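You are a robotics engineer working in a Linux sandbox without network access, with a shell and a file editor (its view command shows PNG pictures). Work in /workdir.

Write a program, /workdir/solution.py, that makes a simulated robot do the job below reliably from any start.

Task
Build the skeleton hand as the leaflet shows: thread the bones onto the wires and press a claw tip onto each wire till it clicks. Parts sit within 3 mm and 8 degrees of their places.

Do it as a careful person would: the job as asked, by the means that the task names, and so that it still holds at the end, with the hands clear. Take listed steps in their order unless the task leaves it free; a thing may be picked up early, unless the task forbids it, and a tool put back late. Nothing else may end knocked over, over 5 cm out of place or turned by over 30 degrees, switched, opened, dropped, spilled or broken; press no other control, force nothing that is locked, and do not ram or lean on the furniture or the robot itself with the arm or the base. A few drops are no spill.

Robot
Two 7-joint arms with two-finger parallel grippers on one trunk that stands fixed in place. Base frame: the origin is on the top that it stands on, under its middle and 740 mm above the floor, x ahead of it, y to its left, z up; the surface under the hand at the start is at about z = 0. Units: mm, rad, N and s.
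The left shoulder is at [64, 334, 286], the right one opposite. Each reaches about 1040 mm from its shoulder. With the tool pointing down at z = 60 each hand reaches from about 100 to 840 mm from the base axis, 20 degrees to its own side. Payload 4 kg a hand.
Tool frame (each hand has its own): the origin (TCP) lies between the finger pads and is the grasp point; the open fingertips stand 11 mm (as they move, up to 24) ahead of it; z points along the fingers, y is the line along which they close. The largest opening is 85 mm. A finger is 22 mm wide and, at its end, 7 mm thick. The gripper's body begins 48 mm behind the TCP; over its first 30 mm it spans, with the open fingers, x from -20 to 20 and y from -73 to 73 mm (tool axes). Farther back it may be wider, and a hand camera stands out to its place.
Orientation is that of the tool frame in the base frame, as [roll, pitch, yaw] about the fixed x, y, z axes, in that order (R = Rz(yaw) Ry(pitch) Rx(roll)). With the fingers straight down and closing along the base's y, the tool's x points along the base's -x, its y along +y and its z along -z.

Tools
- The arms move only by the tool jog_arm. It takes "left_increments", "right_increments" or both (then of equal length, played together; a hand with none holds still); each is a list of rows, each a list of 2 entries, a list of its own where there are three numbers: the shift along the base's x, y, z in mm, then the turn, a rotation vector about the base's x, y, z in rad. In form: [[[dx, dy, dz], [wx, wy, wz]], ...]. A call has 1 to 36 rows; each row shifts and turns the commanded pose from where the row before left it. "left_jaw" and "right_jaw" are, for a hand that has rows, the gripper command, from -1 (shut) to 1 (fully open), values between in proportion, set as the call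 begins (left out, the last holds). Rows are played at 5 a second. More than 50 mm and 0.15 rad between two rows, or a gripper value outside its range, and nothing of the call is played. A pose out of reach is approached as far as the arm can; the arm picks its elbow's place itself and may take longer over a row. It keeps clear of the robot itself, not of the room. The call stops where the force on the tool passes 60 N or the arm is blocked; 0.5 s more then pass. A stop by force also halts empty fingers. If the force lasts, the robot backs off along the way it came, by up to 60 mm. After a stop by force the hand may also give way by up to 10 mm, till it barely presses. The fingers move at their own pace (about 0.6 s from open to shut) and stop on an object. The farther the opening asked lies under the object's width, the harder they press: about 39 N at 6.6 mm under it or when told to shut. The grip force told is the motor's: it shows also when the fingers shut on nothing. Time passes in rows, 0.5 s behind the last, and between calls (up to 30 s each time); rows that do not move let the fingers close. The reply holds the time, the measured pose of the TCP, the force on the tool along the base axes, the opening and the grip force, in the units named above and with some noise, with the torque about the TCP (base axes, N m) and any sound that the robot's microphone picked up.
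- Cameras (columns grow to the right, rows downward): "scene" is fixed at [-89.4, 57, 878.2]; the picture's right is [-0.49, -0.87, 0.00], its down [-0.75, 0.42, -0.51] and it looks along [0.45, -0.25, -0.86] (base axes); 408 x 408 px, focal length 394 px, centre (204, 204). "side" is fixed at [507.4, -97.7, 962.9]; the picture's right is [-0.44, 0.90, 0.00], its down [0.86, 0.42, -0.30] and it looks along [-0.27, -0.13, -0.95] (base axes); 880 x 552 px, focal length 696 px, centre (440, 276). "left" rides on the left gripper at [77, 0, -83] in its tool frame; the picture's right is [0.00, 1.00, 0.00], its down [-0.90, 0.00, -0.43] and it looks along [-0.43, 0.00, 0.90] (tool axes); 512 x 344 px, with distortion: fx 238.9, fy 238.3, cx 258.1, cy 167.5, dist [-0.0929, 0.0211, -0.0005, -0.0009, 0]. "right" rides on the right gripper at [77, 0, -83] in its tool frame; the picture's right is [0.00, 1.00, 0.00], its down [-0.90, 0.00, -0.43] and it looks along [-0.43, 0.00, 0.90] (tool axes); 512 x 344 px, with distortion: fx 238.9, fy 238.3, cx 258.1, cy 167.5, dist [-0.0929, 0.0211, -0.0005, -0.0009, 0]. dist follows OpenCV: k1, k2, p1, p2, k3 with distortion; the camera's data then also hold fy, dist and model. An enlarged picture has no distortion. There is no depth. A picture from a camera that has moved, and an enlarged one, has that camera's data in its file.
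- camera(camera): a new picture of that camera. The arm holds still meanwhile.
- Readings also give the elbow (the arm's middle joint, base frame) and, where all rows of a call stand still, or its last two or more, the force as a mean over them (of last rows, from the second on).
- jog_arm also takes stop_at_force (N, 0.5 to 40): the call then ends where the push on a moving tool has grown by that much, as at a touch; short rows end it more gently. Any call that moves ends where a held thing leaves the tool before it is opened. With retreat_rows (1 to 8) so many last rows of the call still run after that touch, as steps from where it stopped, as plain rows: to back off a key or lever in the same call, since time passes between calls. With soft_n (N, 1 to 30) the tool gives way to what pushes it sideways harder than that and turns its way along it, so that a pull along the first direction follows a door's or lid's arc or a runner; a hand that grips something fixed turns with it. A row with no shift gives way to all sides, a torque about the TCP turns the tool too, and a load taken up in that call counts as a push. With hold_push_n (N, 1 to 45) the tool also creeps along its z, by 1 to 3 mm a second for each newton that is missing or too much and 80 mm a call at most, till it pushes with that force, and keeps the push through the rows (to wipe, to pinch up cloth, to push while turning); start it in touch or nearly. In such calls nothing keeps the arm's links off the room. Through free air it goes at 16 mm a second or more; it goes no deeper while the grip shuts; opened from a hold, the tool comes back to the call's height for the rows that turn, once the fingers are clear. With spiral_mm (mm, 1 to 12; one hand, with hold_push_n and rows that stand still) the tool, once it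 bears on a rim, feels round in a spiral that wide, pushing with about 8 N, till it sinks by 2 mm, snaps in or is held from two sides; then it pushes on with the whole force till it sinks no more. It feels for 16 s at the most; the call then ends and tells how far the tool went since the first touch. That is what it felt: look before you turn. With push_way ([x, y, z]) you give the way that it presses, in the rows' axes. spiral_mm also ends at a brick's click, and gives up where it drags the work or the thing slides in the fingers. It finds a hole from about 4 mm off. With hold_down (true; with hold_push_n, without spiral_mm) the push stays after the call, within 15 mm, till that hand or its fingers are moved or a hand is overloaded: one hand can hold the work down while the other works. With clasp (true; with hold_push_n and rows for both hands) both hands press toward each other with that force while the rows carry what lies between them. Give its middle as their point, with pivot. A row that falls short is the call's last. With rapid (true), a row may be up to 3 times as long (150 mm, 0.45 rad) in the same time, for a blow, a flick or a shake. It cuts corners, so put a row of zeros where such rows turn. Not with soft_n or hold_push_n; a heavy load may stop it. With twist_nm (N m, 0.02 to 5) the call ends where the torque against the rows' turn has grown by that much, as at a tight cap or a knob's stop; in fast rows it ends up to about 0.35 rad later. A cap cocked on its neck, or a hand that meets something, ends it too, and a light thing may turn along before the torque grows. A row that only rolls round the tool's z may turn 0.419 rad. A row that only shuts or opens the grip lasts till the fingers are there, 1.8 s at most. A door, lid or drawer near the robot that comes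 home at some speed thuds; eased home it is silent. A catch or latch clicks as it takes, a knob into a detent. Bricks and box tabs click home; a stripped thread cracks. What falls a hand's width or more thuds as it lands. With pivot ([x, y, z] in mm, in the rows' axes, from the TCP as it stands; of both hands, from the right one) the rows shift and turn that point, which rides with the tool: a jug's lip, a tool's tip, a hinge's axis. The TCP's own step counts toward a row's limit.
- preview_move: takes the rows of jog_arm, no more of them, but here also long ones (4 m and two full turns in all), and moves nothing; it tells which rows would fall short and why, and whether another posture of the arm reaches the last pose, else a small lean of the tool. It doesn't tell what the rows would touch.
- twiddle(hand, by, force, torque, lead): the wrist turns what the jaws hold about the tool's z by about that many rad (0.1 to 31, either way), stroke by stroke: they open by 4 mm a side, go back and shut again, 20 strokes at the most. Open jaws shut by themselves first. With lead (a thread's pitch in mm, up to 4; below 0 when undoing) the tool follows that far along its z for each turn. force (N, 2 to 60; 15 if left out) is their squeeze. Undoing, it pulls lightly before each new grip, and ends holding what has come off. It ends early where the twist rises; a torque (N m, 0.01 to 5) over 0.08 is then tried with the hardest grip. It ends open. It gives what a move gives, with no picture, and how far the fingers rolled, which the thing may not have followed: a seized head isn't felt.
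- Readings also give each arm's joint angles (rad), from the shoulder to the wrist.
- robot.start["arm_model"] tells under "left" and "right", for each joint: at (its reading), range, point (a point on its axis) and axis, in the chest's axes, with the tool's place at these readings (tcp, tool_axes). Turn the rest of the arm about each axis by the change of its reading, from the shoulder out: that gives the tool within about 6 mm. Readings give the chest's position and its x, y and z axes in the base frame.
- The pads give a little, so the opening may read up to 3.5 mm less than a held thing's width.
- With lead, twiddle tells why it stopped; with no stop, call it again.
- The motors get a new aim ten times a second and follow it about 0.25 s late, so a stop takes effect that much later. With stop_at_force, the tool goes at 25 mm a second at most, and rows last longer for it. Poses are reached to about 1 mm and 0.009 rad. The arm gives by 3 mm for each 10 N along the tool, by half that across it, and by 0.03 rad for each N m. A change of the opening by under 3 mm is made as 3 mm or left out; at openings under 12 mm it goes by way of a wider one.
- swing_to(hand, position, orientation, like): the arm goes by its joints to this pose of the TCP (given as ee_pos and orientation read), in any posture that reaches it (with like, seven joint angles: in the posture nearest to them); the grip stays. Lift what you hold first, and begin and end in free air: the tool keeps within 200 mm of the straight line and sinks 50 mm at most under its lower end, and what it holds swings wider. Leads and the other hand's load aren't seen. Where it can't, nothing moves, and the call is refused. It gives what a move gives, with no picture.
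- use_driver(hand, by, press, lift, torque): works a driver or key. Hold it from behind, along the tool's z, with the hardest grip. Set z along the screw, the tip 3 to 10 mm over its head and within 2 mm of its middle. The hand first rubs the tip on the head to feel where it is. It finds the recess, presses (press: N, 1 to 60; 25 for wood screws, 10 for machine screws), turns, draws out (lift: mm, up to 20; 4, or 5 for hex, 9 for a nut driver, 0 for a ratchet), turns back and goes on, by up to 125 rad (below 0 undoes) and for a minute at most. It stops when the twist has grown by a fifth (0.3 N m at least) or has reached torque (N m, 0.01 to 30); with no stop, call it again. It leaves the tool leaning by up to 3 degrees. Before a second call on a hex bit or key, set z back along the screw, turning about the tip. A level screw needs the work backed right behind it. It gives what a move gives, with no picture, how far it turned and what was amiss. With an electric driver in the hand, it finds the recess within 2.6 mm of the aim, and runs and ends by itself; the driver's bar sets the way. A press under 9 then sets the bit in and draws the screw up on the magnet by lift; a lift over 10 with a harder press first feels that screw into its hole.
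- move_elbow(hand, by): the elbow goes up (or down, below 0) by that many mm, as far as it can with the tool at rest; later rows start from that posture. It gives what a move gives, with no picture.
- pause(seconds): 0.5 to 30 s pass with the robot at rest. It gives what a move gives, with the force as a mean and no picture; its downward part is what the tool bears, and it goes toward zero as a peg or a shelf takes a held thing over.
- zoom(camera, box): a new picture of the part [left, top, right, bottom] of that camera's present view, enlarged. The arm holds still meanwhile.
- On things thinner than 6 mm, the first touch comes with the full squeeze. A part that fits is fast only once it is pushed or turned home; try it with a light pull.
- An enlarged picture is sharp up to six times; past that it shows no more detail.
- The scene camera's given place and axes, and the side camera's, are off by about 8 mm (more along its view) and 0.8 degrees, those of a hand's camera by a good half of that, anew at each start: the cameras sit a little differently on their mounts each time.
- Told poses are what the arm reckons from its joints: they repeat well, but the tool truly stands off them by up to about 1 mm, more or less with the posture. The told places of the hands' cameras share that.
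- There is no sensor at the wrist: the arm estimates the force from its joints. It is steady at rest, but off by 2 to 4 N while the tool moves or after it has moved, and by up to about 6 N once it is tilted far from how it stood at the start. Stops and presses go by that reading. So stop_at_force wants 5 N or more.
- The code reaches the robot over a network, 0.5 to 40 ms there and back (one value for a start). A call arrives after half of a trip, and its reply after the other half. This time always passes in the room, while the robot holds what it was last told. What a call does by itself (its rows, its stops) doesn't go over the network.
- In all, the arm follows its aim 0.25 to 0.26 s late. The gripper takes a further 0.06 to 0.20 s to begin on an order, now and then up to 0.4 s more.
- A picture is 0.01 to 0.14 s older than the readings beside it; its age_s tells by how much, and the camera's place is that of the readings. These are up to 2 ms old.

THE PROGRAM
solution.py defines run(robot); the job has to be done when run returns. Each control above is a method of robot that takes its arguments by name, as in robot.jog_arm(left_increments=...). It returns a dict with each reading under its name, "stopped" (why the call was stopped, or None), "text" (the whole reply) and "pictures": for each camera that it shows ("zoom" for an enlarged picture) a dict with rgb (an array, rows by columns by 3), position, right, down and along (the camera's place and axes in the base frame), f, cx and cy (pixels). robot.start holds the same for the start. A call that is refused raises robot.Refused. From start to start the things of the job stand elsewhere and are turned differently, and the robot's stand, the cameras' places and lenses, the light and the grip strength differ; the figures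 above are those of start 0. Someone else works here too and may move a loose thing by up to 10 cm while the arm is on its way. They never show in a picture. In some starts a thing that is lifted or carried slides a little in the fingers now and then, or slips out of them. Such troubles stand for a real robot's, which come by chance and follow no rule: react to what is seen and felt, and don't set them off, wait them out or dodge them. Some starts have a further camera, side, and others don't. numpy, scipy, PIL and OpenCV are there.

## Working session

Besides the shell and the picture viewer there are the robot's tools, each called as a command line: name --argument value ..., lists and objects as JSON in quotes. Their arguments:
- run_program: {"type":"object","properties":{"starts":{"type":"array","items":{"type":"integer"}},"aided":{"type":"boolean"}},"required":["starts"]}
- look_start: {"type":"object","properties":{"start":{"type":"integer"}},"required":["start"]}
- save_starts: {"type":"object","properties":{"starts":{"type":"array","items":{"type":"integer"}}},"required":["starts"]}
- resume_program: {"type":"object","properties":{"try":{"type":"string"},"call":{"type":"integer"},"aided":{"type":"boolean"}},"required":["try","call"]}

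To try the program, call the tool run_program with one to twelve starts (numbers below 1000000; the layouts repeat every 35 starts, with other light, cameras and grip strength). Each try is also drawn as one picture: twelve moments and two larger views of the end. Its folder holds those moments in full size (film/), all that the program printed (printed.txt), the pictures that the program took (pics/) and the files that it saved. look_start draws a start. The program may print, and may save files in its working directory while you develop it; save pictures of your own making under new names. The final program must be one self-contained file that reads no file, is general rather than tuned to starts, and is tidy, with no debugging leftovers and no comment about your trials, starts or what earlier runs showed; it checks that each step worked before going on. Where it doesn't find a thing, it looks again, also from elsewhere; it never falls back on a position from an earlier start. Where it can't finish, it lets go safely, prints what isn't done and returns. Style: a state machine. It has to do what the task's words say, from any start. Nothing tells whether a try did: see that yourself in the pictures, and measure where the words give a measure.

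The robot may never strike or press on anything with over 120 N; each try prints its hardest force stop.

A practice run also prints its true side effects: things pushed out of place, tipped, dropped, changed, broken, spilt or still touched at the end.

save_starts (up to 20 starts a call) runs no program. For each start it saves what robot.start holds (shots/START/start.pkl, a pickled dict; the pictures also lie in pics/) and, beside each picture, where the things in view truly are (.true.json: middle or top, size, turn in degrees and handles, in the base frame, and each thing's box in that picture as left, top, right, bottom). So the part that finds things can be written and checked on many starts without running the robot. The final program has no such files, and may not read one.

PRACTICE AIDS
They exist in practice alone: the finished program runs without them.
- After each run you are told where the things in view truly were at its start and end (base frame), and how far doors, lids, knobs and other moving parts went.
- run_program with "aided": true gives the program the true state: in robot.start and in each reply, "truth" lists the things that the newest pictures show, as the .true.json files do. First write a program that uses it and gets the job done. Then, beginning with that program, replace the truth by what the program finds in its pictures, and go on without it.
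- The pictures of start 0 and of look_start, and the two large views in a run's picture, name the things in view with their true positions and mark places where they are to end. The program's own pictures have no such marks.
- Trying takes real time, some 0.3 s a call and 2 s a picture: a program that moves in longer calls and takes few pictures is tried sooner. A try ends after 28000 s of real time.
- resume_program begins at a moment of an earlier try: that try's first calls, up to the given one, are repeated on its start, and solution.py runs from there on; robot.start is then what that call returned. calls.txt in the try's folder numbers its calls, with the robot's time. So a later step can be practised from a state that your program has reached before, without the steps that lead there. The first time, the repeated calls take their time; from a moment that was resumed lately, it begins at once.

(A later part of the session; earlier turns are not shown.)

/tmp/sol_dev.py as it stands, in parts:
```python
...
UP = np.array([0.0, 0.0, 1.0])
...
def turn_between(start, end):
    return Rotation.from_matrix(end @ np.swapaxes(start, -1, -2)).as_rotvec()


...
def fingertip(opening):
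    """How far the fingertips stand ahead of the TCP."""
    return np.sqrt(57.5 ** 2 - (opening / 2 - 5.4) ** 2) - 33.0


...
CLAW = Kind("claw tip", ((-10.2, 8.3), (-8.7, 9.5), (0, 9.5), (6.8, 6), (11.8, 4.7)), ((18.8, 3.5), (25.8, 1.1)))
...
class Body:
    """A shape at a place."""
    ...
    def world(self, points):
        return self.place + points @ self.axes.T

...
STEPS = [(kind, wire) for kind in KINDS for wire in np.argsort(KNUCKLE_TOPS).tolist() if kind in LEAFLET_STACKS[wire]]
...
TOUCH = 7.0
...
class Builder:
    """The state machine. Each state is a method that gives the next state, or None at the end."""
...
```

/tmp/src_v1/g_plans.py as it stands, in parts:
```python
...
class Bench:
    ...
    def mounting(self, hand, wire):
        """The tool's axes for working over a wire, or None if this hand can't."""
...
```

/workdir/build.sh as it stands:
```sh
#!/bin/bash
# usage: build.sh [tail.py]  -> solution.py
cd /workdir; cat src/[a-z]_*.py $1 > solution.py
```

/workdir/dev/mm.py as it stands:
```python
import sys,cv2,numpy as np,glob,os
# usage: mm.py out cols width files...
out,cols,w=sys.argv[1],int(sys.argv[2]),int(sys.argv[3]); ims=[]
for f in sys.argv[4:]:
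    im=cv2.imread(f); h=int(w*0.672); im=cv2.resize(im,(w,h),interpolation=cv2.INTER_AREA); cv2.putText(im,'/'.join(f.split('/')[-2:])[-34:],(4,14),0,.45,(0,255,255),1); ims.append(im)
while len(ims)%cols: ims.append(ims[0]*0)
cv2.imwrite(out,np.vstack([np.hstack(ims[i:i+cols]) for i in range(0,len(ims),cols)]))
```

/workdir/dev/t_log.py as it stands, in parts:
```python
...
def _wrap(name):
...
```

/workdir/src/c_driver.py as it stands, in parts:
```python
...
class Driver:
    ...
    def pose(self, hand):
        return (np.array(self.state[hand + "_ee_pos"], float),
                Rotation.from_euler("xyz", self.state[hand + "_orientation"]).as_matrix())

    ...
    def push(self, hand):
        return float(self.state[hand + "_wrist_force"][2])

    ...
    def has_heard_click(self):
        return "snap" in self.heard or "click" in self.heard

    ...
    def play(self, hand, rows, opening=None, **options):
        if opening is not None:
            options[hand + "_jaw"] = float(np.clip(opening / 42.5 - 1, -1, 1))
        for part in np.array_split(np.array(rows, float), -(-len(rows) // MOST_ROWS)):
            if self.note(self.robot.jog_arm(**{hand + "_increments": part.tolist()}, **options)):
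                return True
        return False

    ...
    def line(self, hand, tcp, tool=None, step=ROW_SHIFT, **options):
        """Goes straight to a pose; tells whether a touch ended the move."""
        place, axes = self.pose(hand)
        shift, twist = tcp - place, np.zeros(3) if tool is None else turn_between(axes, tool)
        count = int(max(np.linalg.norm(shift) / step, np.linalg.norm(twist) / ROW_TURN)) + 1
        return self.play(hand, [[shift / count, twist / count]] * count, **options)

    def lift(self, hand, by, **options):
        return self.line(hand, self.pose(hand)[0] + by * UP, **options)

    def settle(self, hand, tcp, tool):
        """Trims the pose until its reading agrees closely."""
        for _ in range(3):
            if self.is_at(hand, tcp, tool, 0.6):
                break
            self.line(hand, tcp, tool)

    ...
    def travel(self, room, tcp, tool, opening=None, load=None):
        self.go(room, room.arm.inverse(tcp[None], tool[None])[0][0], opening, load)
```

```bash
cd /workdir; ls runs/020_start3/f | tr '\n' ' '; ./py dev/mm.py v/a.png 4 400 runs/020_start3/f/0389_check.jpg runs/020_start3/f/0391_check.jpg runs/020_start3/f/0430_check.jpg runs/020_start3/f/0432_check.jpg runs/020_start3/f/0157_check.jpg runs/020_start3/f/0159_check.jpg runs/020_start3/f/0171_check.jpg runs/020_start3/f/0173_check.jpg
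```

```text
0096_inspect.jpg 0098_inspect.jpg 0101_inspect.jpg 0103_inspect.jpg 0105_pick.jpg 0113_refit_held.jpg 0124_inspect.jpg 0126_inspect.jpg 0128_pick.jpg 0138_refit_held.jpg 0138_refit_palm.jpg 0140_refit_held.jpg 0140_refit_palm.jpg 0143_palm_stays.jpg 0143_refit_held.jpg 0157_check.jpg 0157_refit_palm.jpg 0159_check.jpg 0159_refit_palm.jpg 0171_check.jpg 0171_refit_palm.jpg 0173_check.jpg 0173_refit_palm.jpg 0175_inspect.jpg 0177_inspect.jpg 0179_pick.jpg 0189_refit_held.jpg 0195_inspect.jpg 0197_inspect.jpg 0199_pick.jpg 0209_refit_held.jpg 0209_refit_palm.jpg 0211_refit_held.jpg 0211_refit_palm.jpg 0214_palm_stays.jpg 0214_refit_held.jpg 0227_check.jpg 0227_refit_palm.jpg 0229_check.jpg 0229_refit_palm.jpg 0233_inspect.jpg 0235_inspect.jpg 0237_pick.jpg 0248_refit_held.jpg 0257_inspect.jpg 0259_inspect.jpg 0269_inspect.jpg 0271_inspect.jpg 0281_inspect.jpg 0283_inspect.jpg 0285_pick.jpg 0295_refit_held.jpg 0295_refit_palm.jpg 0297_refit_held.jpg 0297_refit_palm.jpg 0300_palm_stays.jpg 0300_refit_held.jpg 0307_check.jpg 0307_refit_palm.jpg 0309_check.jpg 0309_refit_palm.jpg 0311_inspect.jpg 0313_inspect.jpg 0315_pick.jpg 0322_refit_held.jpg 0333_inspect.jpg 0335_inspect.jpg 0337_pick.jpg 0347_refit_held.jpg 0356_inspect.jpg 0358_inspect.jpg 0360_pick.jpg 0368_refit_held.jpg 0368_refit_palm.jpg 0370_refit_held.jpg 0370_refit_palm.jpg 0373_palm_stays.jpg 0373_refit_held.jpg 0389_check.jpg 0389_refit_palm.jpg 0391_check.jpg 0391_refit_palm.jpg 0403_check.jpg 0403_refit_palm.jpg 0405_check.jpg 0405_refit_palm.jpg 0417_check.jpg 0417_refit_palm.jpg 0419_check.jpg 0419_refit_palm.jpg 0430_check.jpg 0430_refit_palm.jpg 0432_check.jpg 0432_refit_palm.jpg 
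```

View /workdir/v/a.png

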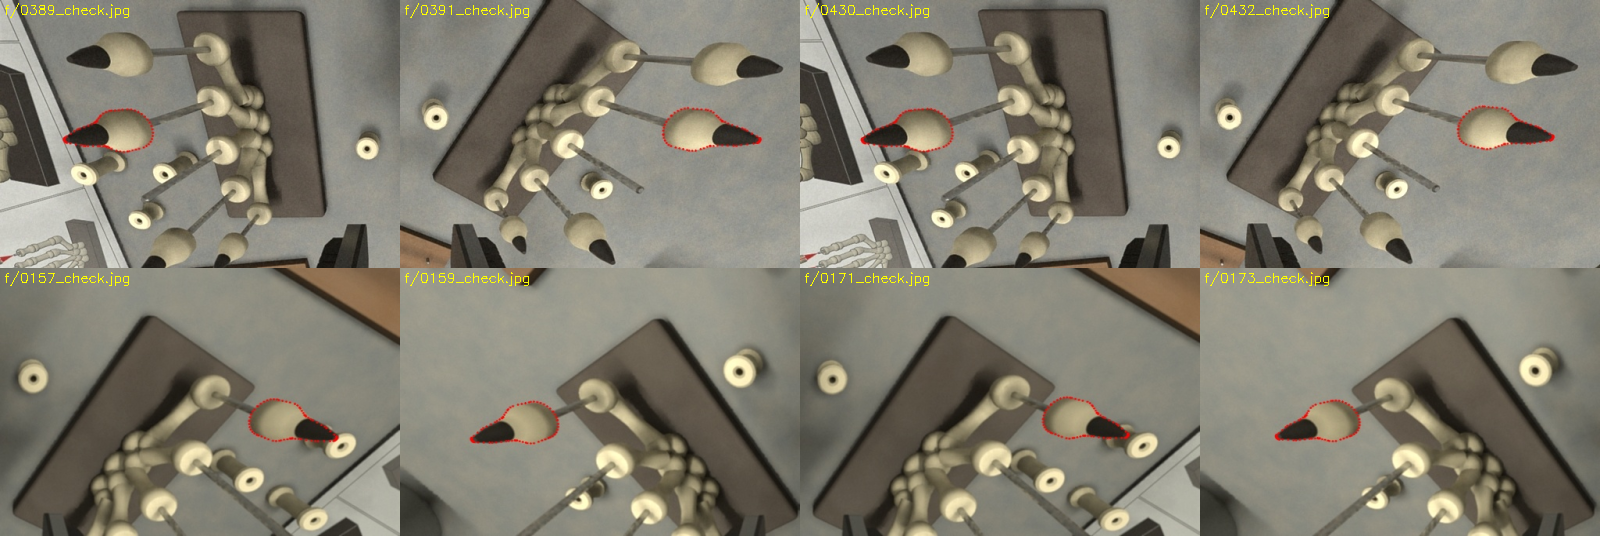

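```bash
cd /workdir; cat dev/ed.py; ls runs/020_start3/snap | tr '\n' ' '; sed -n 385,390p runs/020_start3/calls.txt | cut -c1-150
cat > dev/x_press.py <<'EOF'
def _press(self):
    driver, tool, hand = self.driver, self.mounting.tool, self.hand
    self.presses += 1
    tip = self.bench.palm.tip(self.wire)
    point = self.claw_point
    _P('   point', point - tip)
    above = np.r_[point[:2], tip[2] + CLAW.length + 4] - fingertip(0) * tool[:, 2]
    self.travel(above + 25 * UP, tool, 0)
    driver.line(hand, above, tool); driver.settle(hand, above, tool)
    driver.line(hand, above - 18 * UP, tool, step=1.3, stop_at_force=TOUCH)
    goal = self.pose[0] + (tip - point) * (1, 1, 0)
    _P('   goal', goal)
    for i in range(14):
        tcp, axes = self.pose
        shift = (goal - tcp) * (1, 1, 0) * (0.7 if i else 0) - 4 * UP
        driver.play(hand, [[shift / 2, turn_between(axes, tool) / 4]] * 2)
        _P('        off', self.pose[0] - goal, 'rot', turn_between(tool, self.pose[1]) * 57.3)
        if driver.has_heard_click() or driver.push(hand) > 48: break
    driver.lift(hand, 0.6 * driver.push(hand) + 25, step=8)
    return self.check
Builder.press = _press; _wrap('press')
_f3 = Body.fit
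def _f4(self, *a, **k):
    r = _f3(self, *a, **k)
    if isinstance(self, Part): _B[0].claw_point = self.world(np.array([0, 0, CLAW.head]))
    return r
Body.fit = _f4
STEPS[:] = [s for s in STEPS if s[1] != 2]
EOF
echo '{"claws":1,"resume":"/workdir/runs/020_start3/snap/0387_check.pkl","code":"exec(open(\"/workdir/dev/x_press.py\").read())"}' > dev/opt.json; ./build.sh dev/t_log.py
```

```text
def ed(name,*pairs):
    import glob; f=glob.glob(f'/workdir/src/{name}*.py')[0]; s=open(f).read()
    for a,b in zip(pairs[::2],pairs[1::2]):
        assert s.count(a)==1,(s.count(a),a); s=s.replace(a,b)
    open(f,'w').write(s)
0002_survey.pkl 0093_choose.pkl 0098_choose.pkl 0103_pick.pkl 0111_carry.pkl 0120_choose.pkl 0126_pick.pkl 0136_carry.pkl 0155_check.pkl 0169_check.pkl 0173_choose.pkl 0177_pick.pkl 0187_carry.pkl 0193_choose.pkl 0197_pick.pkl 0207_carry.pkl 0225_check.pkl 0229_choose.pkl 0235_pick.pkl 0245_carry.pkl 0253_choose.pkl 0259_search.pkl 0267_choose.pkl 0271_search.pkl 0279_choose.pkl 0283_pick.pkl 0293_carry.pkl 0305_check.pkl 0309_choose.pkl 0313_pick.pkl 0320_carry.pkl 0329_choose.pkl 0335_pick.pkl 0345_carry.pkl 0354_choose.pkl 0358_pick.pkl 0366_carry.pkl 0387_check.pkl 0401_check.pkl 0415_check.pkl 0428_check.pkl 385 587.4 s jog_arm
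386 588.3 s jog_arm
387 589.5 s jog_arm
388 591.6 s jog_arm
389 591.6 s zoom
390 594.2 s jog_arm
```

resume_program --try "020_start3" --call 387

```text
start 3: the program ran to its end; ended at 623 s after 20 calls; force stops 0; side effects: none; picture: runs/021_start3/film.png
truly, at the start (base frame, mm): bony palm middle [297.0, -95.0, 87.0], turned -90.0 degrees; long finger bone middle [381.0, -58.0, 21.0], turned 137.0 degrees; long finger bone middle [416.0, -382.0, 21.0], turned -21.0 degrees; long finger bone middle [349.0, 149.0, 33.0], turned 153.0 degrees; long finger bone middle [454.0, -58.0, 21.0], turned 111.0 degrees; long finger bone middle [463.0, -284.0, 13.0], turned -88.0 degrees; short finger bone middle [234.0, 118.0, 14.0], turned -7.0 degrees; short finger bone middle [348.0, -222.0, 14.0], turned -17.0 degrees; short finger bone middle [433.0, -2.0, 14.0], turned -10.0 degrees; short finger bone middle [199.0, -77.0, 14.0], turned 170.0 degrees; claw tip middle [202.0, -163.0, 7.0], turned 48.0 degrees; claw tip middle [361.0, -392.0, 7.0], turned 146.0 degrees; claw tip middle [212.0, -6.0, 7.0], turned -61.0 degrees; claw tip middle [222.0, -337.0, 7.0], turned 164.0 degrees; claw tip middle [236.0, -250.0, 7.0], turned -31.0 degrees; leaflet middle [581.0, -100.0, 133.0], turned -90.0 degrees
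truly, at the end (base frame, mm): bony palm middle [297.0, -95.0, 87.0], turned -90.0 degrees; long finger bone middle [381.0, -58.0, 21.0], turned 137.0 degrees; long finger bone middle [416.0, -382.0, 21.0], turned -21.0 degrees; long finger bone middle [349.0, 149.0, 33.0], turned 153.0 degrees; long finger bone middle [454.0, -58.0, 21.0], turned 111.0 degrees; long finger bone middle [463.0, -284.0, 13.0], turned -88.0 degrees; short finger bone middle [234.0, 118.0, 14.0], turned -7.0 degrees; short finger bone middle [348.0, -222.0, 14.0], turned -17.0 degrees; short finger bone middle [433.0, -2.0, 14.0], turned -10.0 degrees; short finger bone middle [199.0, -77.0, 14.0], turned 170.0 degrees; claw tip middle [298.0, -163.0, 165.0], turned 135.0 degrees; claw tip middle [361.0, -392.0, 7.0], turned 146.0 degrees; claw tip middle [297.0, -24.0, 119.0], turned -158.0 degrees; claw tip middle [297.0, -62.0, 175.0], turned -19.0 degrees; claw tip middle [297.0, -130.0, 176.0], turned -113.0 degrees
The hand is built.
```

```bash
cd /workdir; cut -c1-170 runs/021_start3/log.txt
```

```text
[387] t=590 CHECK left ('claw tip', 3)
     fit _f4 [389, 391] d [0.   0.4  0.21] r [ 0.   -0.02  0.23] like [0.87, 0.85]
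     fills 0.82
     fills 0.83
     fit _f4 [389, 391] d [-0.19 -1.28  4.07] r [ 7.   -1.01  0.02] like [0.87, 0.94]
[391] t=594 PRESS left ('claw tip', 3)
   point [-0.72 -4.43 29.37]
     move 393 [297.7, -133.8, 234.2] F [-0.5, 0.4, -0.6] w 0.0 corner 209.8  
     move 394 [297.9, -133.7, 232.8] F [0.8, 0.1, -1.1] w 0.0 corner 208.4  
     move 395 [297.1, -134.4, 234.4] F [0.6, 0.3, -0.4] w 0.0 corner 210.1  
     move 396 [296.4, -133.9, 233.1] F [0.8, 0.2, 0.2] w 0.0 corner 208.8  
     move 397 [297.6, -134.2, 222.7] F [0.4, 0.3, 2.4] w 0.0 corner 198.4 stopped in row 14 (left hand): the force on the tool changed by as muc 
   goal [ 298.32 -129.77  222.7 ]
     move 398 [297.4, -134.0, 222.4] F [0.7, 0.4, 7.9] w 0.0 corner 198.1  
        off [-0.92 -4.23 -0.3 ] rot [ 0.   -0.15 -0.07]
     move 399 [297.3, -132.9, 222.0] F [0.0, -0.8, 13.7] w 0.0 corner 197.6  
        off [-1.02 -3.13 -0.7 ] rot [-0.4  -0.32 -0.18]
     move 400 [299.3, -130.6, 222.1] F [0.9, -0.5, 19.6] w 0.0 corner 197.7  
        off [ 0.98 -0.83 -0.6 ] rot [-0.57 -0.09  0.05]
     move 401 [298.5, -129.8, 217.7] F [0.1, 0.5, 18.9] w 0.0 corner 193.3  ['heard: snap']
        off [ 0.18 -0.03 -5.  ] rot [-0.52  0.03  0.05]
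     move 402 [298.5, -128.0, 242.7] F [1.4, 0.2, 1.1] w 0.0 corner 218.4  
[402] t=610 CHECK left ('claw tip', 3)
     fit _f4 [404, 406] d [-0.27 -0.02 -0.05] r [ 0.02 -0.01 -0.11] like [0.87, 0.86]
     fills 0.85
     fills 0.86
     fit _f4 [404, 406] d [-0.03 -0.03 -0.19] r [-0.47  0.21 -0.  ] like [0.88, 0.93]
[406] t=615 CHOOSE left 
[406] t=615 FINISH left 
END 622.6 troubles 0 surveys 1 searches 2 left 0
```

```bash
cd /workdir; for s in 3 4 8; do echo == $s; grep -v "w 3[23]\.\|w 13\.\|fills\|refit_palm\|fit check\|palm_stays" runs/020_start$s/log.txt | awk '/PUSH_ON|PRESS|CHECK|AIM/{p=0} /CHOOSE|SEARCH|RECOVER|SURVEY/{p=1} p' | grep -v "CHOOSE\|INSPECT\|CARRY" | sed 's/stopped in row/row/; s/(\(right\|left\) hand): the force[^[]*/T /; s/ cpu .*//; s/F \[.*\] w/w/' | cut -c1-200 > /tmp/l$s.txt; done; grep -n "SEARCH\|TROUBLE" /tmp/l?.txt | cut -c1-150; grep -B17 -A2 "SEARCH" /tmp/l3.txt | cut -c1-170
```

```text
== 3
== 4
== 8
/tmp/l3.txt:70:[259] t=404 SEARCH right ('claw tip', 1)
/tmp/l3.txt:75:[271] t=421 SEARCH right ('claw tip', 1)
/tmp/l4.txt:109:[316] t=453 SEARCH left ('claw tip', 1)
/tmp/l4.txt:171:[554] t=754 SEARCH right ('claw tip', 2)
/tmp/l4.txt:201:   TROUBLE row 3 (right hand): the held thing left the tool; the commanded pose is now the measured one [362.2  44.6 180.5] [ 1.64  0.
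/tmp/l4.txt:203:[603] t=827 SEARCH right ('claw tip', 2)
/tmp/l4.txt:231:   TROUBLE row 6 (right hand): the held thing left the tool; the commanded pose is now the measured one [ 471.  -373.7   45.8] [-0.29 
/tmp/l4.txt:233:[647] t=900 SEARCH right ('claw tip', 2)
/tmp/l8.txt:25:[123] t=155 SEARCH left ('claw tip', 0)
/tmp/l8.txt:50:[166] t=234 SEARCH left ('claw tip', 0)
/tmp/l8.txt:123:[338] t=493 SEARCH left ('claw tip', 1)
/tmp/l8.txt:128:[350] t=514 SEARCH left ('claw tip', 1)
   grip left stand part [ 226.06 -342.73    9.13] [-0.48  0.83 -0.28] tcp [ 219.12 -330.79   25.57] tilt -45 y [0.86 0.5 ] 34.0 fail 0.0
[235] t=345 PICK left ('claw tip', 1)
     fit pick [237] d [-0.68 -0.78  0.16] r [-0.15 -0.09  0.04] like [0.89]
     move 239 [218.6, -331.8, 30.4] w 34.1 corner 5.4  
     move 240 [219.5, -331.3, 28.9] w 34.1 corner 3.9  
     move 241 [217.3, -331.5, 30.4] w 34.1 corner 5.5  
     move 242 [218.7, -331.7, 29.1] w 34.1 corner 4.1  
     move 243 [218.5, -331.7, 26.8] w 34.1 corner 1.9  
     move 244 [218.3, -331.6, 26.7] w 18.5 corner 1.8  
[245] t=362 SET_DOWN left ('claw tip', 1)
     fit refit_held [248] d [ 0.89 -0.17  0.49] r [ 0.12 -0.35  0.2 ] like [0.86]
     move 249 [378.6, -480.4, 27.7] w 18.5 corner 4.8  
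     move 250 [379.4, -480.0, 26.8] w 18.5 corner 3.8  
     move 251 [379.5, -479.2, 23.1] w 18.5 corner 0.2  
   grip right mount part [ 394.12 -493.6    10.2 ] [0. 0. 1.] tcp [ 394.12 -493.6    28.32] tilt 0 y [-0. -1.] 34.0 fail 0.3
     fit inspect [257, 259] d [-3.96  2.4   0.77] r [-0.31  0.08 -0.18] like [0.88, 0.67]
     fit inspect [257, 259] d [-0.11  0.02  0.  ] r [-0.   -0.    0.04] like [0.88, 0.69]
[259] t=404 SEARCH right ('claw tip', 1)
   palm [298.02 -95.06  -0.18] -1.571 [ 695. -680.] s(349 -223 14|1.00) l(418 -382 21|1.00) l(455 -58 21|1.00) l(465 -284 10|-0.00) s(235 119 14|1.00) s(200 -77 14|1.00) 
   grip right mount part [ 389.74 -491.45   10.2 ] [0. 0. 1.] tcp [ 389.74 -491.45   28.32] tilt 0 y [-0. -1.] 34.0 fail 0.8
     fit inspect [269, 271] d [ 0.29  0.54 -0.52] r [ 0.51 -0.34 -0.6 ] like [0.87, 0.66]
     fit inspect [269, 271] d [0.06 0.05 0.  ] r [-0.   -0.   -0.49] like [0.87, 0.66]
[271] t=421 SEARCH right ('claw tip', 1)
   palm [298.02 -95.06  -0.18] -1.571 [ 695. -680.] s(349 -223 14|1.00) l(418 -382 21|1.00) l(455 -58 21|1.00) l(465 -284 10|-0.00) s(235 119 14|1.00) s(200 -77 14|1.00) 
   grip right mount part [ 389.48 -491.43   10.2 ] [0. 0. 1.] tcp [ 389.48 -491.43   28.32] tilt 0 y [-0.71  0.71] 34.0 fail 1.3
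```

```bash
cd /workdir; sed -n '94,111p;156,236p' /tmp/l4.txt | cut -c1-150; sed -n '10,52p;108,124p' /tmp/l8.txt | cut -c1-150
```

```text
     fit refit_held [299] d [-0.45  0.42 -0.27] r [ 0.56  1.67 -0.71] like [0.71]
     move 300 [366.4, 17.7, 28.8] w 18.4 corner 3.8  
     move 301 [366.3, 18.8, 28.4] w 18.4 corner 3.4  
     move 302 [365.3, 18.6, 29.6] w 18.4 corner 4.7  
     move 303 [366.8, 18.4, 28.5] w 18.4 corner 3.5  
     move 304 [365.2, 18.2, 24.8] w 18.4 corner -0.2  
   grip left mount part [371.3   33.71  10.2 ] [0. 0. 1.] tcp [371.3   33.71  28.32] tilt 0 y [-0.71 -0.71] 34.0 fail 0.6
     fit inspect [308, 310] d [0.75 2.85 0.39] r [ 0.02 -0.27  0.34] like [0.88, 0.87]
     fit inspect [308, 310] d [-0.05  0.03  0.  ] r [-0.   -0.    0.89] like [0.89, 0.88]
   grip left mount part [372.01  36.59  10.2 ] [-0.  0.  1.] tcp [372.01  36.59  28.32] tilt 0 y [-0.71 -0.71] 34.0 fail 0.6
[310] t=445 PICK left ('claw tip', 1)
     fit pick [312] d [ 0.13  0.09 -0.  ] r [-0.01 -0.03 -0.  ] like [0.02]
   grip left mount part [372.14  36.68  10.2 ] [-0.  0.  1.] tcp [372.14  36.68  28.32] tilt 0 y [-0.71  0.71] 34.0 fail 1.6
     fit inspect [314, 316] d [2.19 1.15 0.56] r [  2.29 -10.62  -0.31] like [0.0, 0.1]
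     fit inspect [314, 316] d [1.46 0.36 0.  ] r [-0.   -0.   -0.08] like [0.0, 0.1]
[316] t=453 SEARCH left ('claw tip', 1)
   palm [219.29 -27.95   0.62] -1.481 [ 645. -630.] l(257 -331 21|1.00) s(313 -335 14|1.00) l(357 -366 21|1.00) c(141 184 9|-0.28) l(341 -168 21|1.00)
   grip left mount part [297.98  41.82  10.2 ] [0. 0. 1.] tcp [297.98  41.82  28.32] tilt 0 y [-0.5  -0.87] 34.0 fail 0.0
   grip right stand part [372.14  33.94   9.12] [-0.68  0.68 -0.28] tcp [363.28  42.81  23.56] tilt 55 y [-0.71 -0.71] 34.0 fail 0.3
     fit inspect [531, 533] d [-1.35 -0.46 -0.53] r [ 0.57 -0.65 -1.7 ] like [0.96, 0.94]
     fit inspect [531, 533] d [ 0.06 -0.1  -0.  ] r [-0.   -0.    0.03] like [0.96, 0.93]
   grip right stand part [370.85  33.38   9.12] [-0.66  0.7  -0.28] tcp [362.3   42.55  23.56] tilt 55 y [-0.73 -0.68] 34.0 fail 0.3
[533] t=722 PICK right ('claw tip', 2)
     fit pick [535] d [ 0.07  0.88 -0.14] r [ 0.07  0.03 -0.15] like [0.97]
     move 542 [363.0, 43.3, 23.7] w 18.4 corner 0.8  
[543] t=734 SET_DOWN right ('claw tip', 2)
     fit refit_held [545] d [0.3  0.37 0.39] r [ 0.54  0.34 -0.68] like [0.59]
     move 546 [471.3, -373.8, 29.5] w 18.4 corner 4.5  
     move 547 [470.7, -374.4, 28.3] w 18.4 corner 3.3  
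     move 548 [470.4, -373.5, 25.1] w 18.4 corner 0.1  
   grip right mount part [ 482.   -361.55   10.2 ] [0. 0. 1.] tcp [ 482.   -361.55   28.32] tilt 0 y [-0.71 -0.71] 34.0 fail 0.6
     fit inspect [552, 554] d [ 2.78 -2.19 -0.23] r [ 3.  -0.9  0.2] like [0.07, 0.01]
     fit inspect [552, 554] d [0.34 0.37 0.  ] r [-0.    0.    0.01] like [0.07, 0.01]
[554] t=754 SEARCH right ('claw tip', 2)
   palm [218.7  -28.25   0.72] -1.47 [ 645. -630.] l(357 -367 21|1.00) s(312 -336 14|1.00) l(341 -168 21|1.00) l(256 -332 21|1.00) l(362 -109 21|1.00)
   grip right lay part [ 459.27 -391.78    9.12] [-0.89 -0.36 -0.28] tcp [ 463.88 -389.91   28.64] tilt 0 y [-0.38  0.93] 34.0 fail 1.1
     fit inspect [564, 566] d [ 0.79 -0.16 -1.31] r [-0.87 -2.16 -0.97] like [0.93, 0.83]
     fit inspect [564, 566] d [-0.01 -0.31 -0.  ] r [ 0.   -0.   -0.69] like [0.93, 0.8]
   grip right lay part [ 460.04 -392.25    9.12] [-0.9  -0.34 -0.28] tcp [ 464.7  -390.47   28.64] tilt 0 y [-0.36  0.93] 34.0 fail 1.1
[566] t=771 PICK right ('claw tip', 2)
     fit pick [568] d [-0.09  0.69  0.1 ] r [-0.13  0.02  0.41] like [0.87]
     move 570 [464.5, -389.8, 32.4] w 34.4 corner 8.0  
     move 571 [464.4, -389.9, 32.0] w 34.4 corner 7.7  
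     move 572 [464.1, -390.0, 33.1] w 34.4 corner 8.8  
     move 573 [465.9, -389.5, 33.0] w 34.4 corner 8.6  
     move 574 [464.4, -390.1, 28.9] w 34.4 corner 4.6  
     move 575 [464.3, -390.1, 28.9] w 18.7 corner 4.6  
[576] t=782 SET_DOWN right ('claw tip', 2)
     fit refit_held [579] d [-0.03 -0.09 -0.24] r [ 0.08  0.17 -0.3 ] like [0.8]
     move 580 [375.5, 30.9, 31.4] w 18.7 corner 7.0  
     move 581 [375.7, 31.1, 33.0] w 18.7 corner 8.6  
     move 582 [374.7, 31.2, 33.1] w 18.7 corner 8.7  
     move 583 [375.6, 31.0, 31.9] w 18.7 corner 7.5  
     move 584 [375.1, 31.1, 28.8] w 18.7 corner 4.5  
   grip right stand part [371.8   34.21   9.11] [-0.69  0.67 -0.28] tcp [362.77  42.91  23.56] tilt 55 y [-0.69 -0.72] 34.0 fail 1.4
     fit inspect [588, 590] d [-0.46  0.63  0.8 ] r [-0.14 -1.37  0.02] like [0.96, 0.93]
     fit inspect [588, 590] d [0.13 0.1  0.  ] r [0.   0.   0.35] like [0.95, 0.94]
   grip right stand part [371.48  34.95   9.11] [-0.69  0.67 -0.28] tcp [362.43  43.62  23.56] tilt 55 y [-0.69 -0.72] 34.0 fail 1.4
[590] t=811 PICK right ('claw tip', 2)
     fit pick [592] d [-0.47  0.14 -0.15] r [ 0.06  0.03 -0.12] like [0.97]
     move 599 [363.0, 44.0, 24.0] w 18.7 corner 1.0  
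[600] t=824 SET_DOWN right ('claw tip', 2)
     move 601 [362.2, 44.6, 180.5] w 0.0 corner 157.4 row 3 (right hand): the held thing left the tool; the comma ['heard: thud']
   TROUBLE row 3 (right hand): the held thing left the tool; the commanded pose is now the measured one [362.2  44.6 180.5] [ 1.64  0.9   0.54  1.42  
[601] t=825 RECOVER right ('claw tip', 2)
[603] t=827 SEARCH right ('claw tip', 2)
   palm [218.7  -28.25   0.72] -1.47 [ 645. -630.] l(357 -367 21|1.00) s(312 -336 14|1.00) l(341 -168 21|1.00) l(256 -332 21|1.00) l(362 -109 21|1.00)
   grip right lay part [411.35  35.88   9.48] [ 0.9   0.43 -0.06] tcp [401.43  31.2   26.6 ] tilt 10 y [ 0.43 -0.9 ] 34.0 fail 0.0
     fit inspect [613, 615] d [0.78 0.39 0.89] r [-0.27 -3.5   0.6 ] like [0.96, 0.89]
     fit inspect [613, 615] d [-0.08  0.05  0.  ] r [ 0.   -0.   -0.31] like [0.95, 0.89]
   grip right lay part [412.04  36.31   9.49] [ 0.9   0.43 -0.01] tcp [401.41  31.25  26.46] tilt 10 y [ 0.43 -0.9 ] 34.0 fail 0.0
[615] t=846 PICK right ('claw tip', 2)
     fit pick [617] d [ 0.14 -0.49  0.08] r [ 0.01 -0.01  0.13] like [0.82]
     move 619 [402.6, 30.3, 30.6] w 34.0 corner 4.7  
     move 620 [400.6, 31.3, 31.3] w 34.0 corner 5.4  
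     move 621 [402.0, 31.0, 29.9] w 34.0 corner 4.0  
     move 622 [401.7, 30.7, 30.9] w 34.0 corner 5.1  
     move 623 [402.1, 30.9, 26.0] w 34.0 corner 0.2  
     move 624 [402.1, 31.0, 25.9] w 18.4 corner 0.1  
[625] t=857 SET_DOWN right ('claw tip', 2)
     fit refit_held [627] d [ 0.71 -0.19  0.03] r [ 0.05 -0.15 -0.23] like [0.91]
     move 628 [377.2, 28.8, 32.1] w 18.4 corner 6.8  
     move 629 [377.2, 28.8, 28.0] w 18.4 corner 2.8  
   grip right stand part [371.95  33.78   9.12] [-0.68  0.68 -0.28] tcp [363.07  42.63  23.56] tilt 55 y [-0.71 -0.71] 34.0 fail 0.3
     fit inspect [633, 635] d [-0.31  0.47  0.72] r [-0.86 -0.18 -0.17] like [0.95, 0.94]
     fit inspect [633, 635] d [0.05 0.07 0.  ] r [0.   0.   0.11] like [0.95, 0.94]
   grip right stand part [371.68  34.33   9.12] [-0.68  0.68 -0.28] tcp [362.79  43.16  23.56] tilt 55 y [-0.7  -0.71] 34.0 fail 0.3
[635] t=878 PICK right ('claw tip', 2)
     fit pick [637] d [-0.46  0.33 -0.13] r [0.02 0.05 0.02] like [0.97]
     move 641 [361.9, 43.5, 23.5] w 18.4 corner 0.5  
[642] t=888 SET_DOWN right ('claw tip', 2)
     fit refit_held [644] d [0.53 0.25 0.5 ] r [ 0.41 -0.03 -0.51] like [0.56]
     move 645 [471.0, -373.7, 45.8] w 0.0 corner 20.8 row 6 (right hand): the held thing left the tool; the comma 
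   TROUBLE row 6 (right hand): the held thing left the tool; the commanded pose is now the measured one [ 471.  -373.7   45.8] [-0.29  0.86  0.51  2.2
[645] t=897 RECOVER right ('claw tip', 2)
[647] t=900 SEARCH right ('claw tip', 2)
   palm [218.7  -28.25   0.72] -1.47 [ 645. -630.] l(357 -367 21|1.00) s(312 -336 14|1.00) l(341 -168 21|1.00) l(256 -332 21|1.00) l(362 -109 21|1.00)
   grip right mount part [ 443.41 -415.09   10.2 ] [0. 0. 1.] tcp [ 443.41 -415.09   28.32] tilt 0 y [ 0.87 -0.5 ] 34.0 fail 0.0
     fit inspect [657, 659] d [-0.01  0.08 -0.33] r [ 0.09 -0.45 -0.69] like [0.91, 0.79]
     move 104 [315.3, -32.0, 27.3] w 34.3 corner 4.4  
     move 105 [315.4, -31.7, 27.6] w 34.3 corner 4.6  
     move 106 [315.4, -31.8, 27.6] w 34.3 corner 4.6  
     move 107 [315.8, -31.5, 23.7] w 34.3 corner 0.8  
     move 108 [315.8, -31.5, 23.6] w 18.5 corner 0.7  
[109] t=124 SET_DOWN right ('claw tip', 0)
     fit refit_held [111] d [-1.69 -0.28 -1.5 ] r [-0.34  1.17  0.44] like [0.58]
     move 112 [394.6, -158.3, 28.4] w 18.5 corner 3.4  
     move 113 [394.1, -158.6, 29.3] w 18.5 corner 4.3  
     move 114 [393.4, -158.0, 27.9] w 18.5 corner 3.0  
     move 115 [393.9, -158.6, 29.2] w 18.5 corner 4.2  
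     move 116 [393.3, -159.4, 25.3] w 18.5 corner 0.3  
   grip left mount part [ 393.5  -142.73   17.64] [0. 0. 1.] tcp [ 393.5  -142.73   35.76] tilt 0 y [ 0.97 -0.26] 34.0 fail 0.3
     fit inspect [121, 123] d [ 0.45 -4.09  0.56] r [8.86 0.4  0.13] like [0.0, 0.0]
     fit inspect [121, 123] d [-1.08  0.28 -0.  ] r [-0.   -0.    0.03] like [0.0, 0.0]
[123] t=155 SEARCH left ('claw tip', 0)
   palm [ 227.77 -176.41   -0.2 ] 0.618 [ 745. -725.] l(386 -347 21|1.00) s(415 -438 14|1.00) l(446 -14 21|1.00) l(460 -400 10|-0.00) s(475 -225 14|1.
   grip right stand part [ 391.22 -172.69    9.13] [ 0.19 -0.94 -0.28] tcp [ 393.94 -186.23   25.57] tilt -45 y [-0.98 -0.2 ] 34.0 fail 0.8
     fit inspect [134, 136] d [ 0.43 -0.    0.2 ] r [ 0.1  -0.19 -1.01] like [0.96, 0.94]
     fit inspect [134, 136] d [-0.04  0.02  0.  ] r [-0.   -0.    0.02] like [0.96, 0.94]
   grip right stand part [ 391.6  -172.67    9.13] [ 0.17 -0.95 -0.28] tcp [ 394.11 -186.26   25.57] tilt -45 y [-0.98 -0.18] 34.0 fail 0.8
[136] t=182 PICK right ('claw tip', 0)
     fit pick [138] d [-0.34 -0.26  0.11] r [0.43 0.01 0.22] like [0.93]
     move 145 [393.6, -186.8, 26.1] w 18.5 corner 1.2  
[146] t=195 SET_DOWN right ('claw tip', 0)
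     fit refit_held [148] d [ 0.05 -0.57 -0.05] r [-0.16 -0.27 -0.29] like [0.94]
     move 149 [342.5, -15.1, 26.2] w 18.5 corner 3.2  
     move 150 [342.1, -13.9, 27.7] w 18.5 corner 4.7  
     move 151 [342.6, -14.9, 25.8] w 18.5 corner 2.8  
     move 152 [341.3, -14.7, 26.9] w 18.5 corner 4.1  
     move 153 [342.5, -15.1, 22.8] w 18.5 corner -0.2  
   grip left mount part [350.22 -32.55  10.2 ] [0. 0. 1.] tcp [350.22 -32.55  28.32] tilt 0 y [-0.87  0.5 ] 34.0 fail 1.1
     fit inspect [158, 160] d [-1.32  4.   -2.56] r [ 0.44  0.87 -1.3 ] like [0.88, 0.93]
     fit inspect [158, 160] d [-0.54 -0.   -0.  ] r [ 0.   -0.   -1.12] like [0.73, 0.93]
   grip left mount part [348.36 -28.56  10.2 ] [-0. -0.  1.] tcp [348.36 -28.56  28.32] tilt 0 y [-0.71  0.71] 34.0 fail 1.1
[160] t=224 PICK left ('claw tip', 0)
     fit pick [162] d [0.21 0.04 0.02] r [-0.02  0.06 -0.  ] like [0.02]
   grip left mount part [348.57 -28.52  10.22] [0. 0. 1.] tcp [348.57 -28.52  28.33] tilt 0 y [-0.26 -0.97] 34.0 fail 2.1
     fit inspect [164, 166] d [-0.2  -0.18  0.44] r [-2.18  1.84  0.03] like [0.0, 0.0]
     fit inspect [164, 166] d [0.02 0.12 0.  ] r [-0.    0.   -0.02] like [0.0, 0.0]
[166] t=234 SEARCH left ('claw tip', 0)
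   palm [ 227.77 -176.41   -0.2 ] 0.618 [ 745. -725.] l(386 -347 21|1.00) s(415 -438 14|1.00) l(460 -400 10|-0.00) s(475 -225 14|1.00) s(150 109 10|-0
   grip left mount part [349.49 -95.13  10.2 ] [0. 0. 1.] tcp [349.49 -95.13  28.32] tilt 0 y [ 0.97 -0.26] 34.0 fail 0.0
     fit inspect [310, 312] d [0.02 0.02 0.  ] r [ 0.   -0.   -0.05] like [0.95, 0.94]
   grip left stand part [ 329.31 -251.21    9.13] [ 0.67  0.69 -0.28] tcp [ 338.07 -242.25   23.56] tilt 55 y [-0.71  0.7 ] 34.0 fail 0.3
[312] t=447 PICK left ('claw tip', 1)
     fit pick [317] d [-0.92 -0.04 -0.07] r [ 0.04 -0.    0.13] like [0.97]
     move 324 [337.1, -241.7, 23.2] w 18.5 corner 0.2  
[325] t=468 SET_DOWN left ('claw tip', 1)
     fit refit_held [327] d [-1.25 -0.04 -0.38] r [ 0.02  1.73 -0.03] like [0.61]
     move 328 [340.5, -239.8, 28.2] w 18.5 corner 3.2  
     move 329 [339.4, -240.5, 29.1] w 18.5 corner 4.1  
     move 330 [340.0, -239.8, 29.2] w 18.5 corner 4.3  
     move 331 [340.5, -240.6, 27.9] w 18.5 corner 2.9  
     move 332 [339.9, -239.7, 24.9] w 18.5 corner -0.1  
   grip left mount part [ 328.02 -251.53   10.2 ] [0. 0. 1.] tcp [ 328.02 -251.53   28.32] tilt 0 y [-0.71  0.71] 34.0 fail 0.6
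     fit inspect [336, 338] d [ 2.01 -4.27  2.58] r [ 1.06  2.18 -0.13] like [0.83, 0.87]
     fit inspect [336, 338] d [ 1.15 -1.03  0.  ] r [ 0.    0.   -0.42] like [0.95, 0.62]
[338] t=493 SEARCH left ('claw tip', 1)
   palm [ 229.18 -178.15    0.42] 0.636 [ 745. -725.] s(415 -438 14|1.00) l(460 -400 10|-0.00) s(475 -225 14|1.00) s(150 109 10|-0.00) s(461 141 14|1.
```

```bash
cd /workdir; ./py dev/mm.py v/a.png 4 400 runs/020_start3/f/0257_inspect.jpg runs/020_start3/f/0259_inspect.jpg runs/020_start4/f/0314_inspect.jpg runs/020_start4/f/0316_inspect.jpg runs/020_start4/f/0552_inspect.jpg runs/020_start4/f/0554_inspect.jpg runs/020_start8/f/0121_inspect.jpg runs/020_start8/f/0123_inspect.jpg runs/020_start8/f/0164_inspect.jpg runs/020_start8/f/0166_inspect.jpg runs/020_start8/f/0336_inspect.jpg runs/020_start8/f/0338_inspect.jpg
```

```text
(no output)
```

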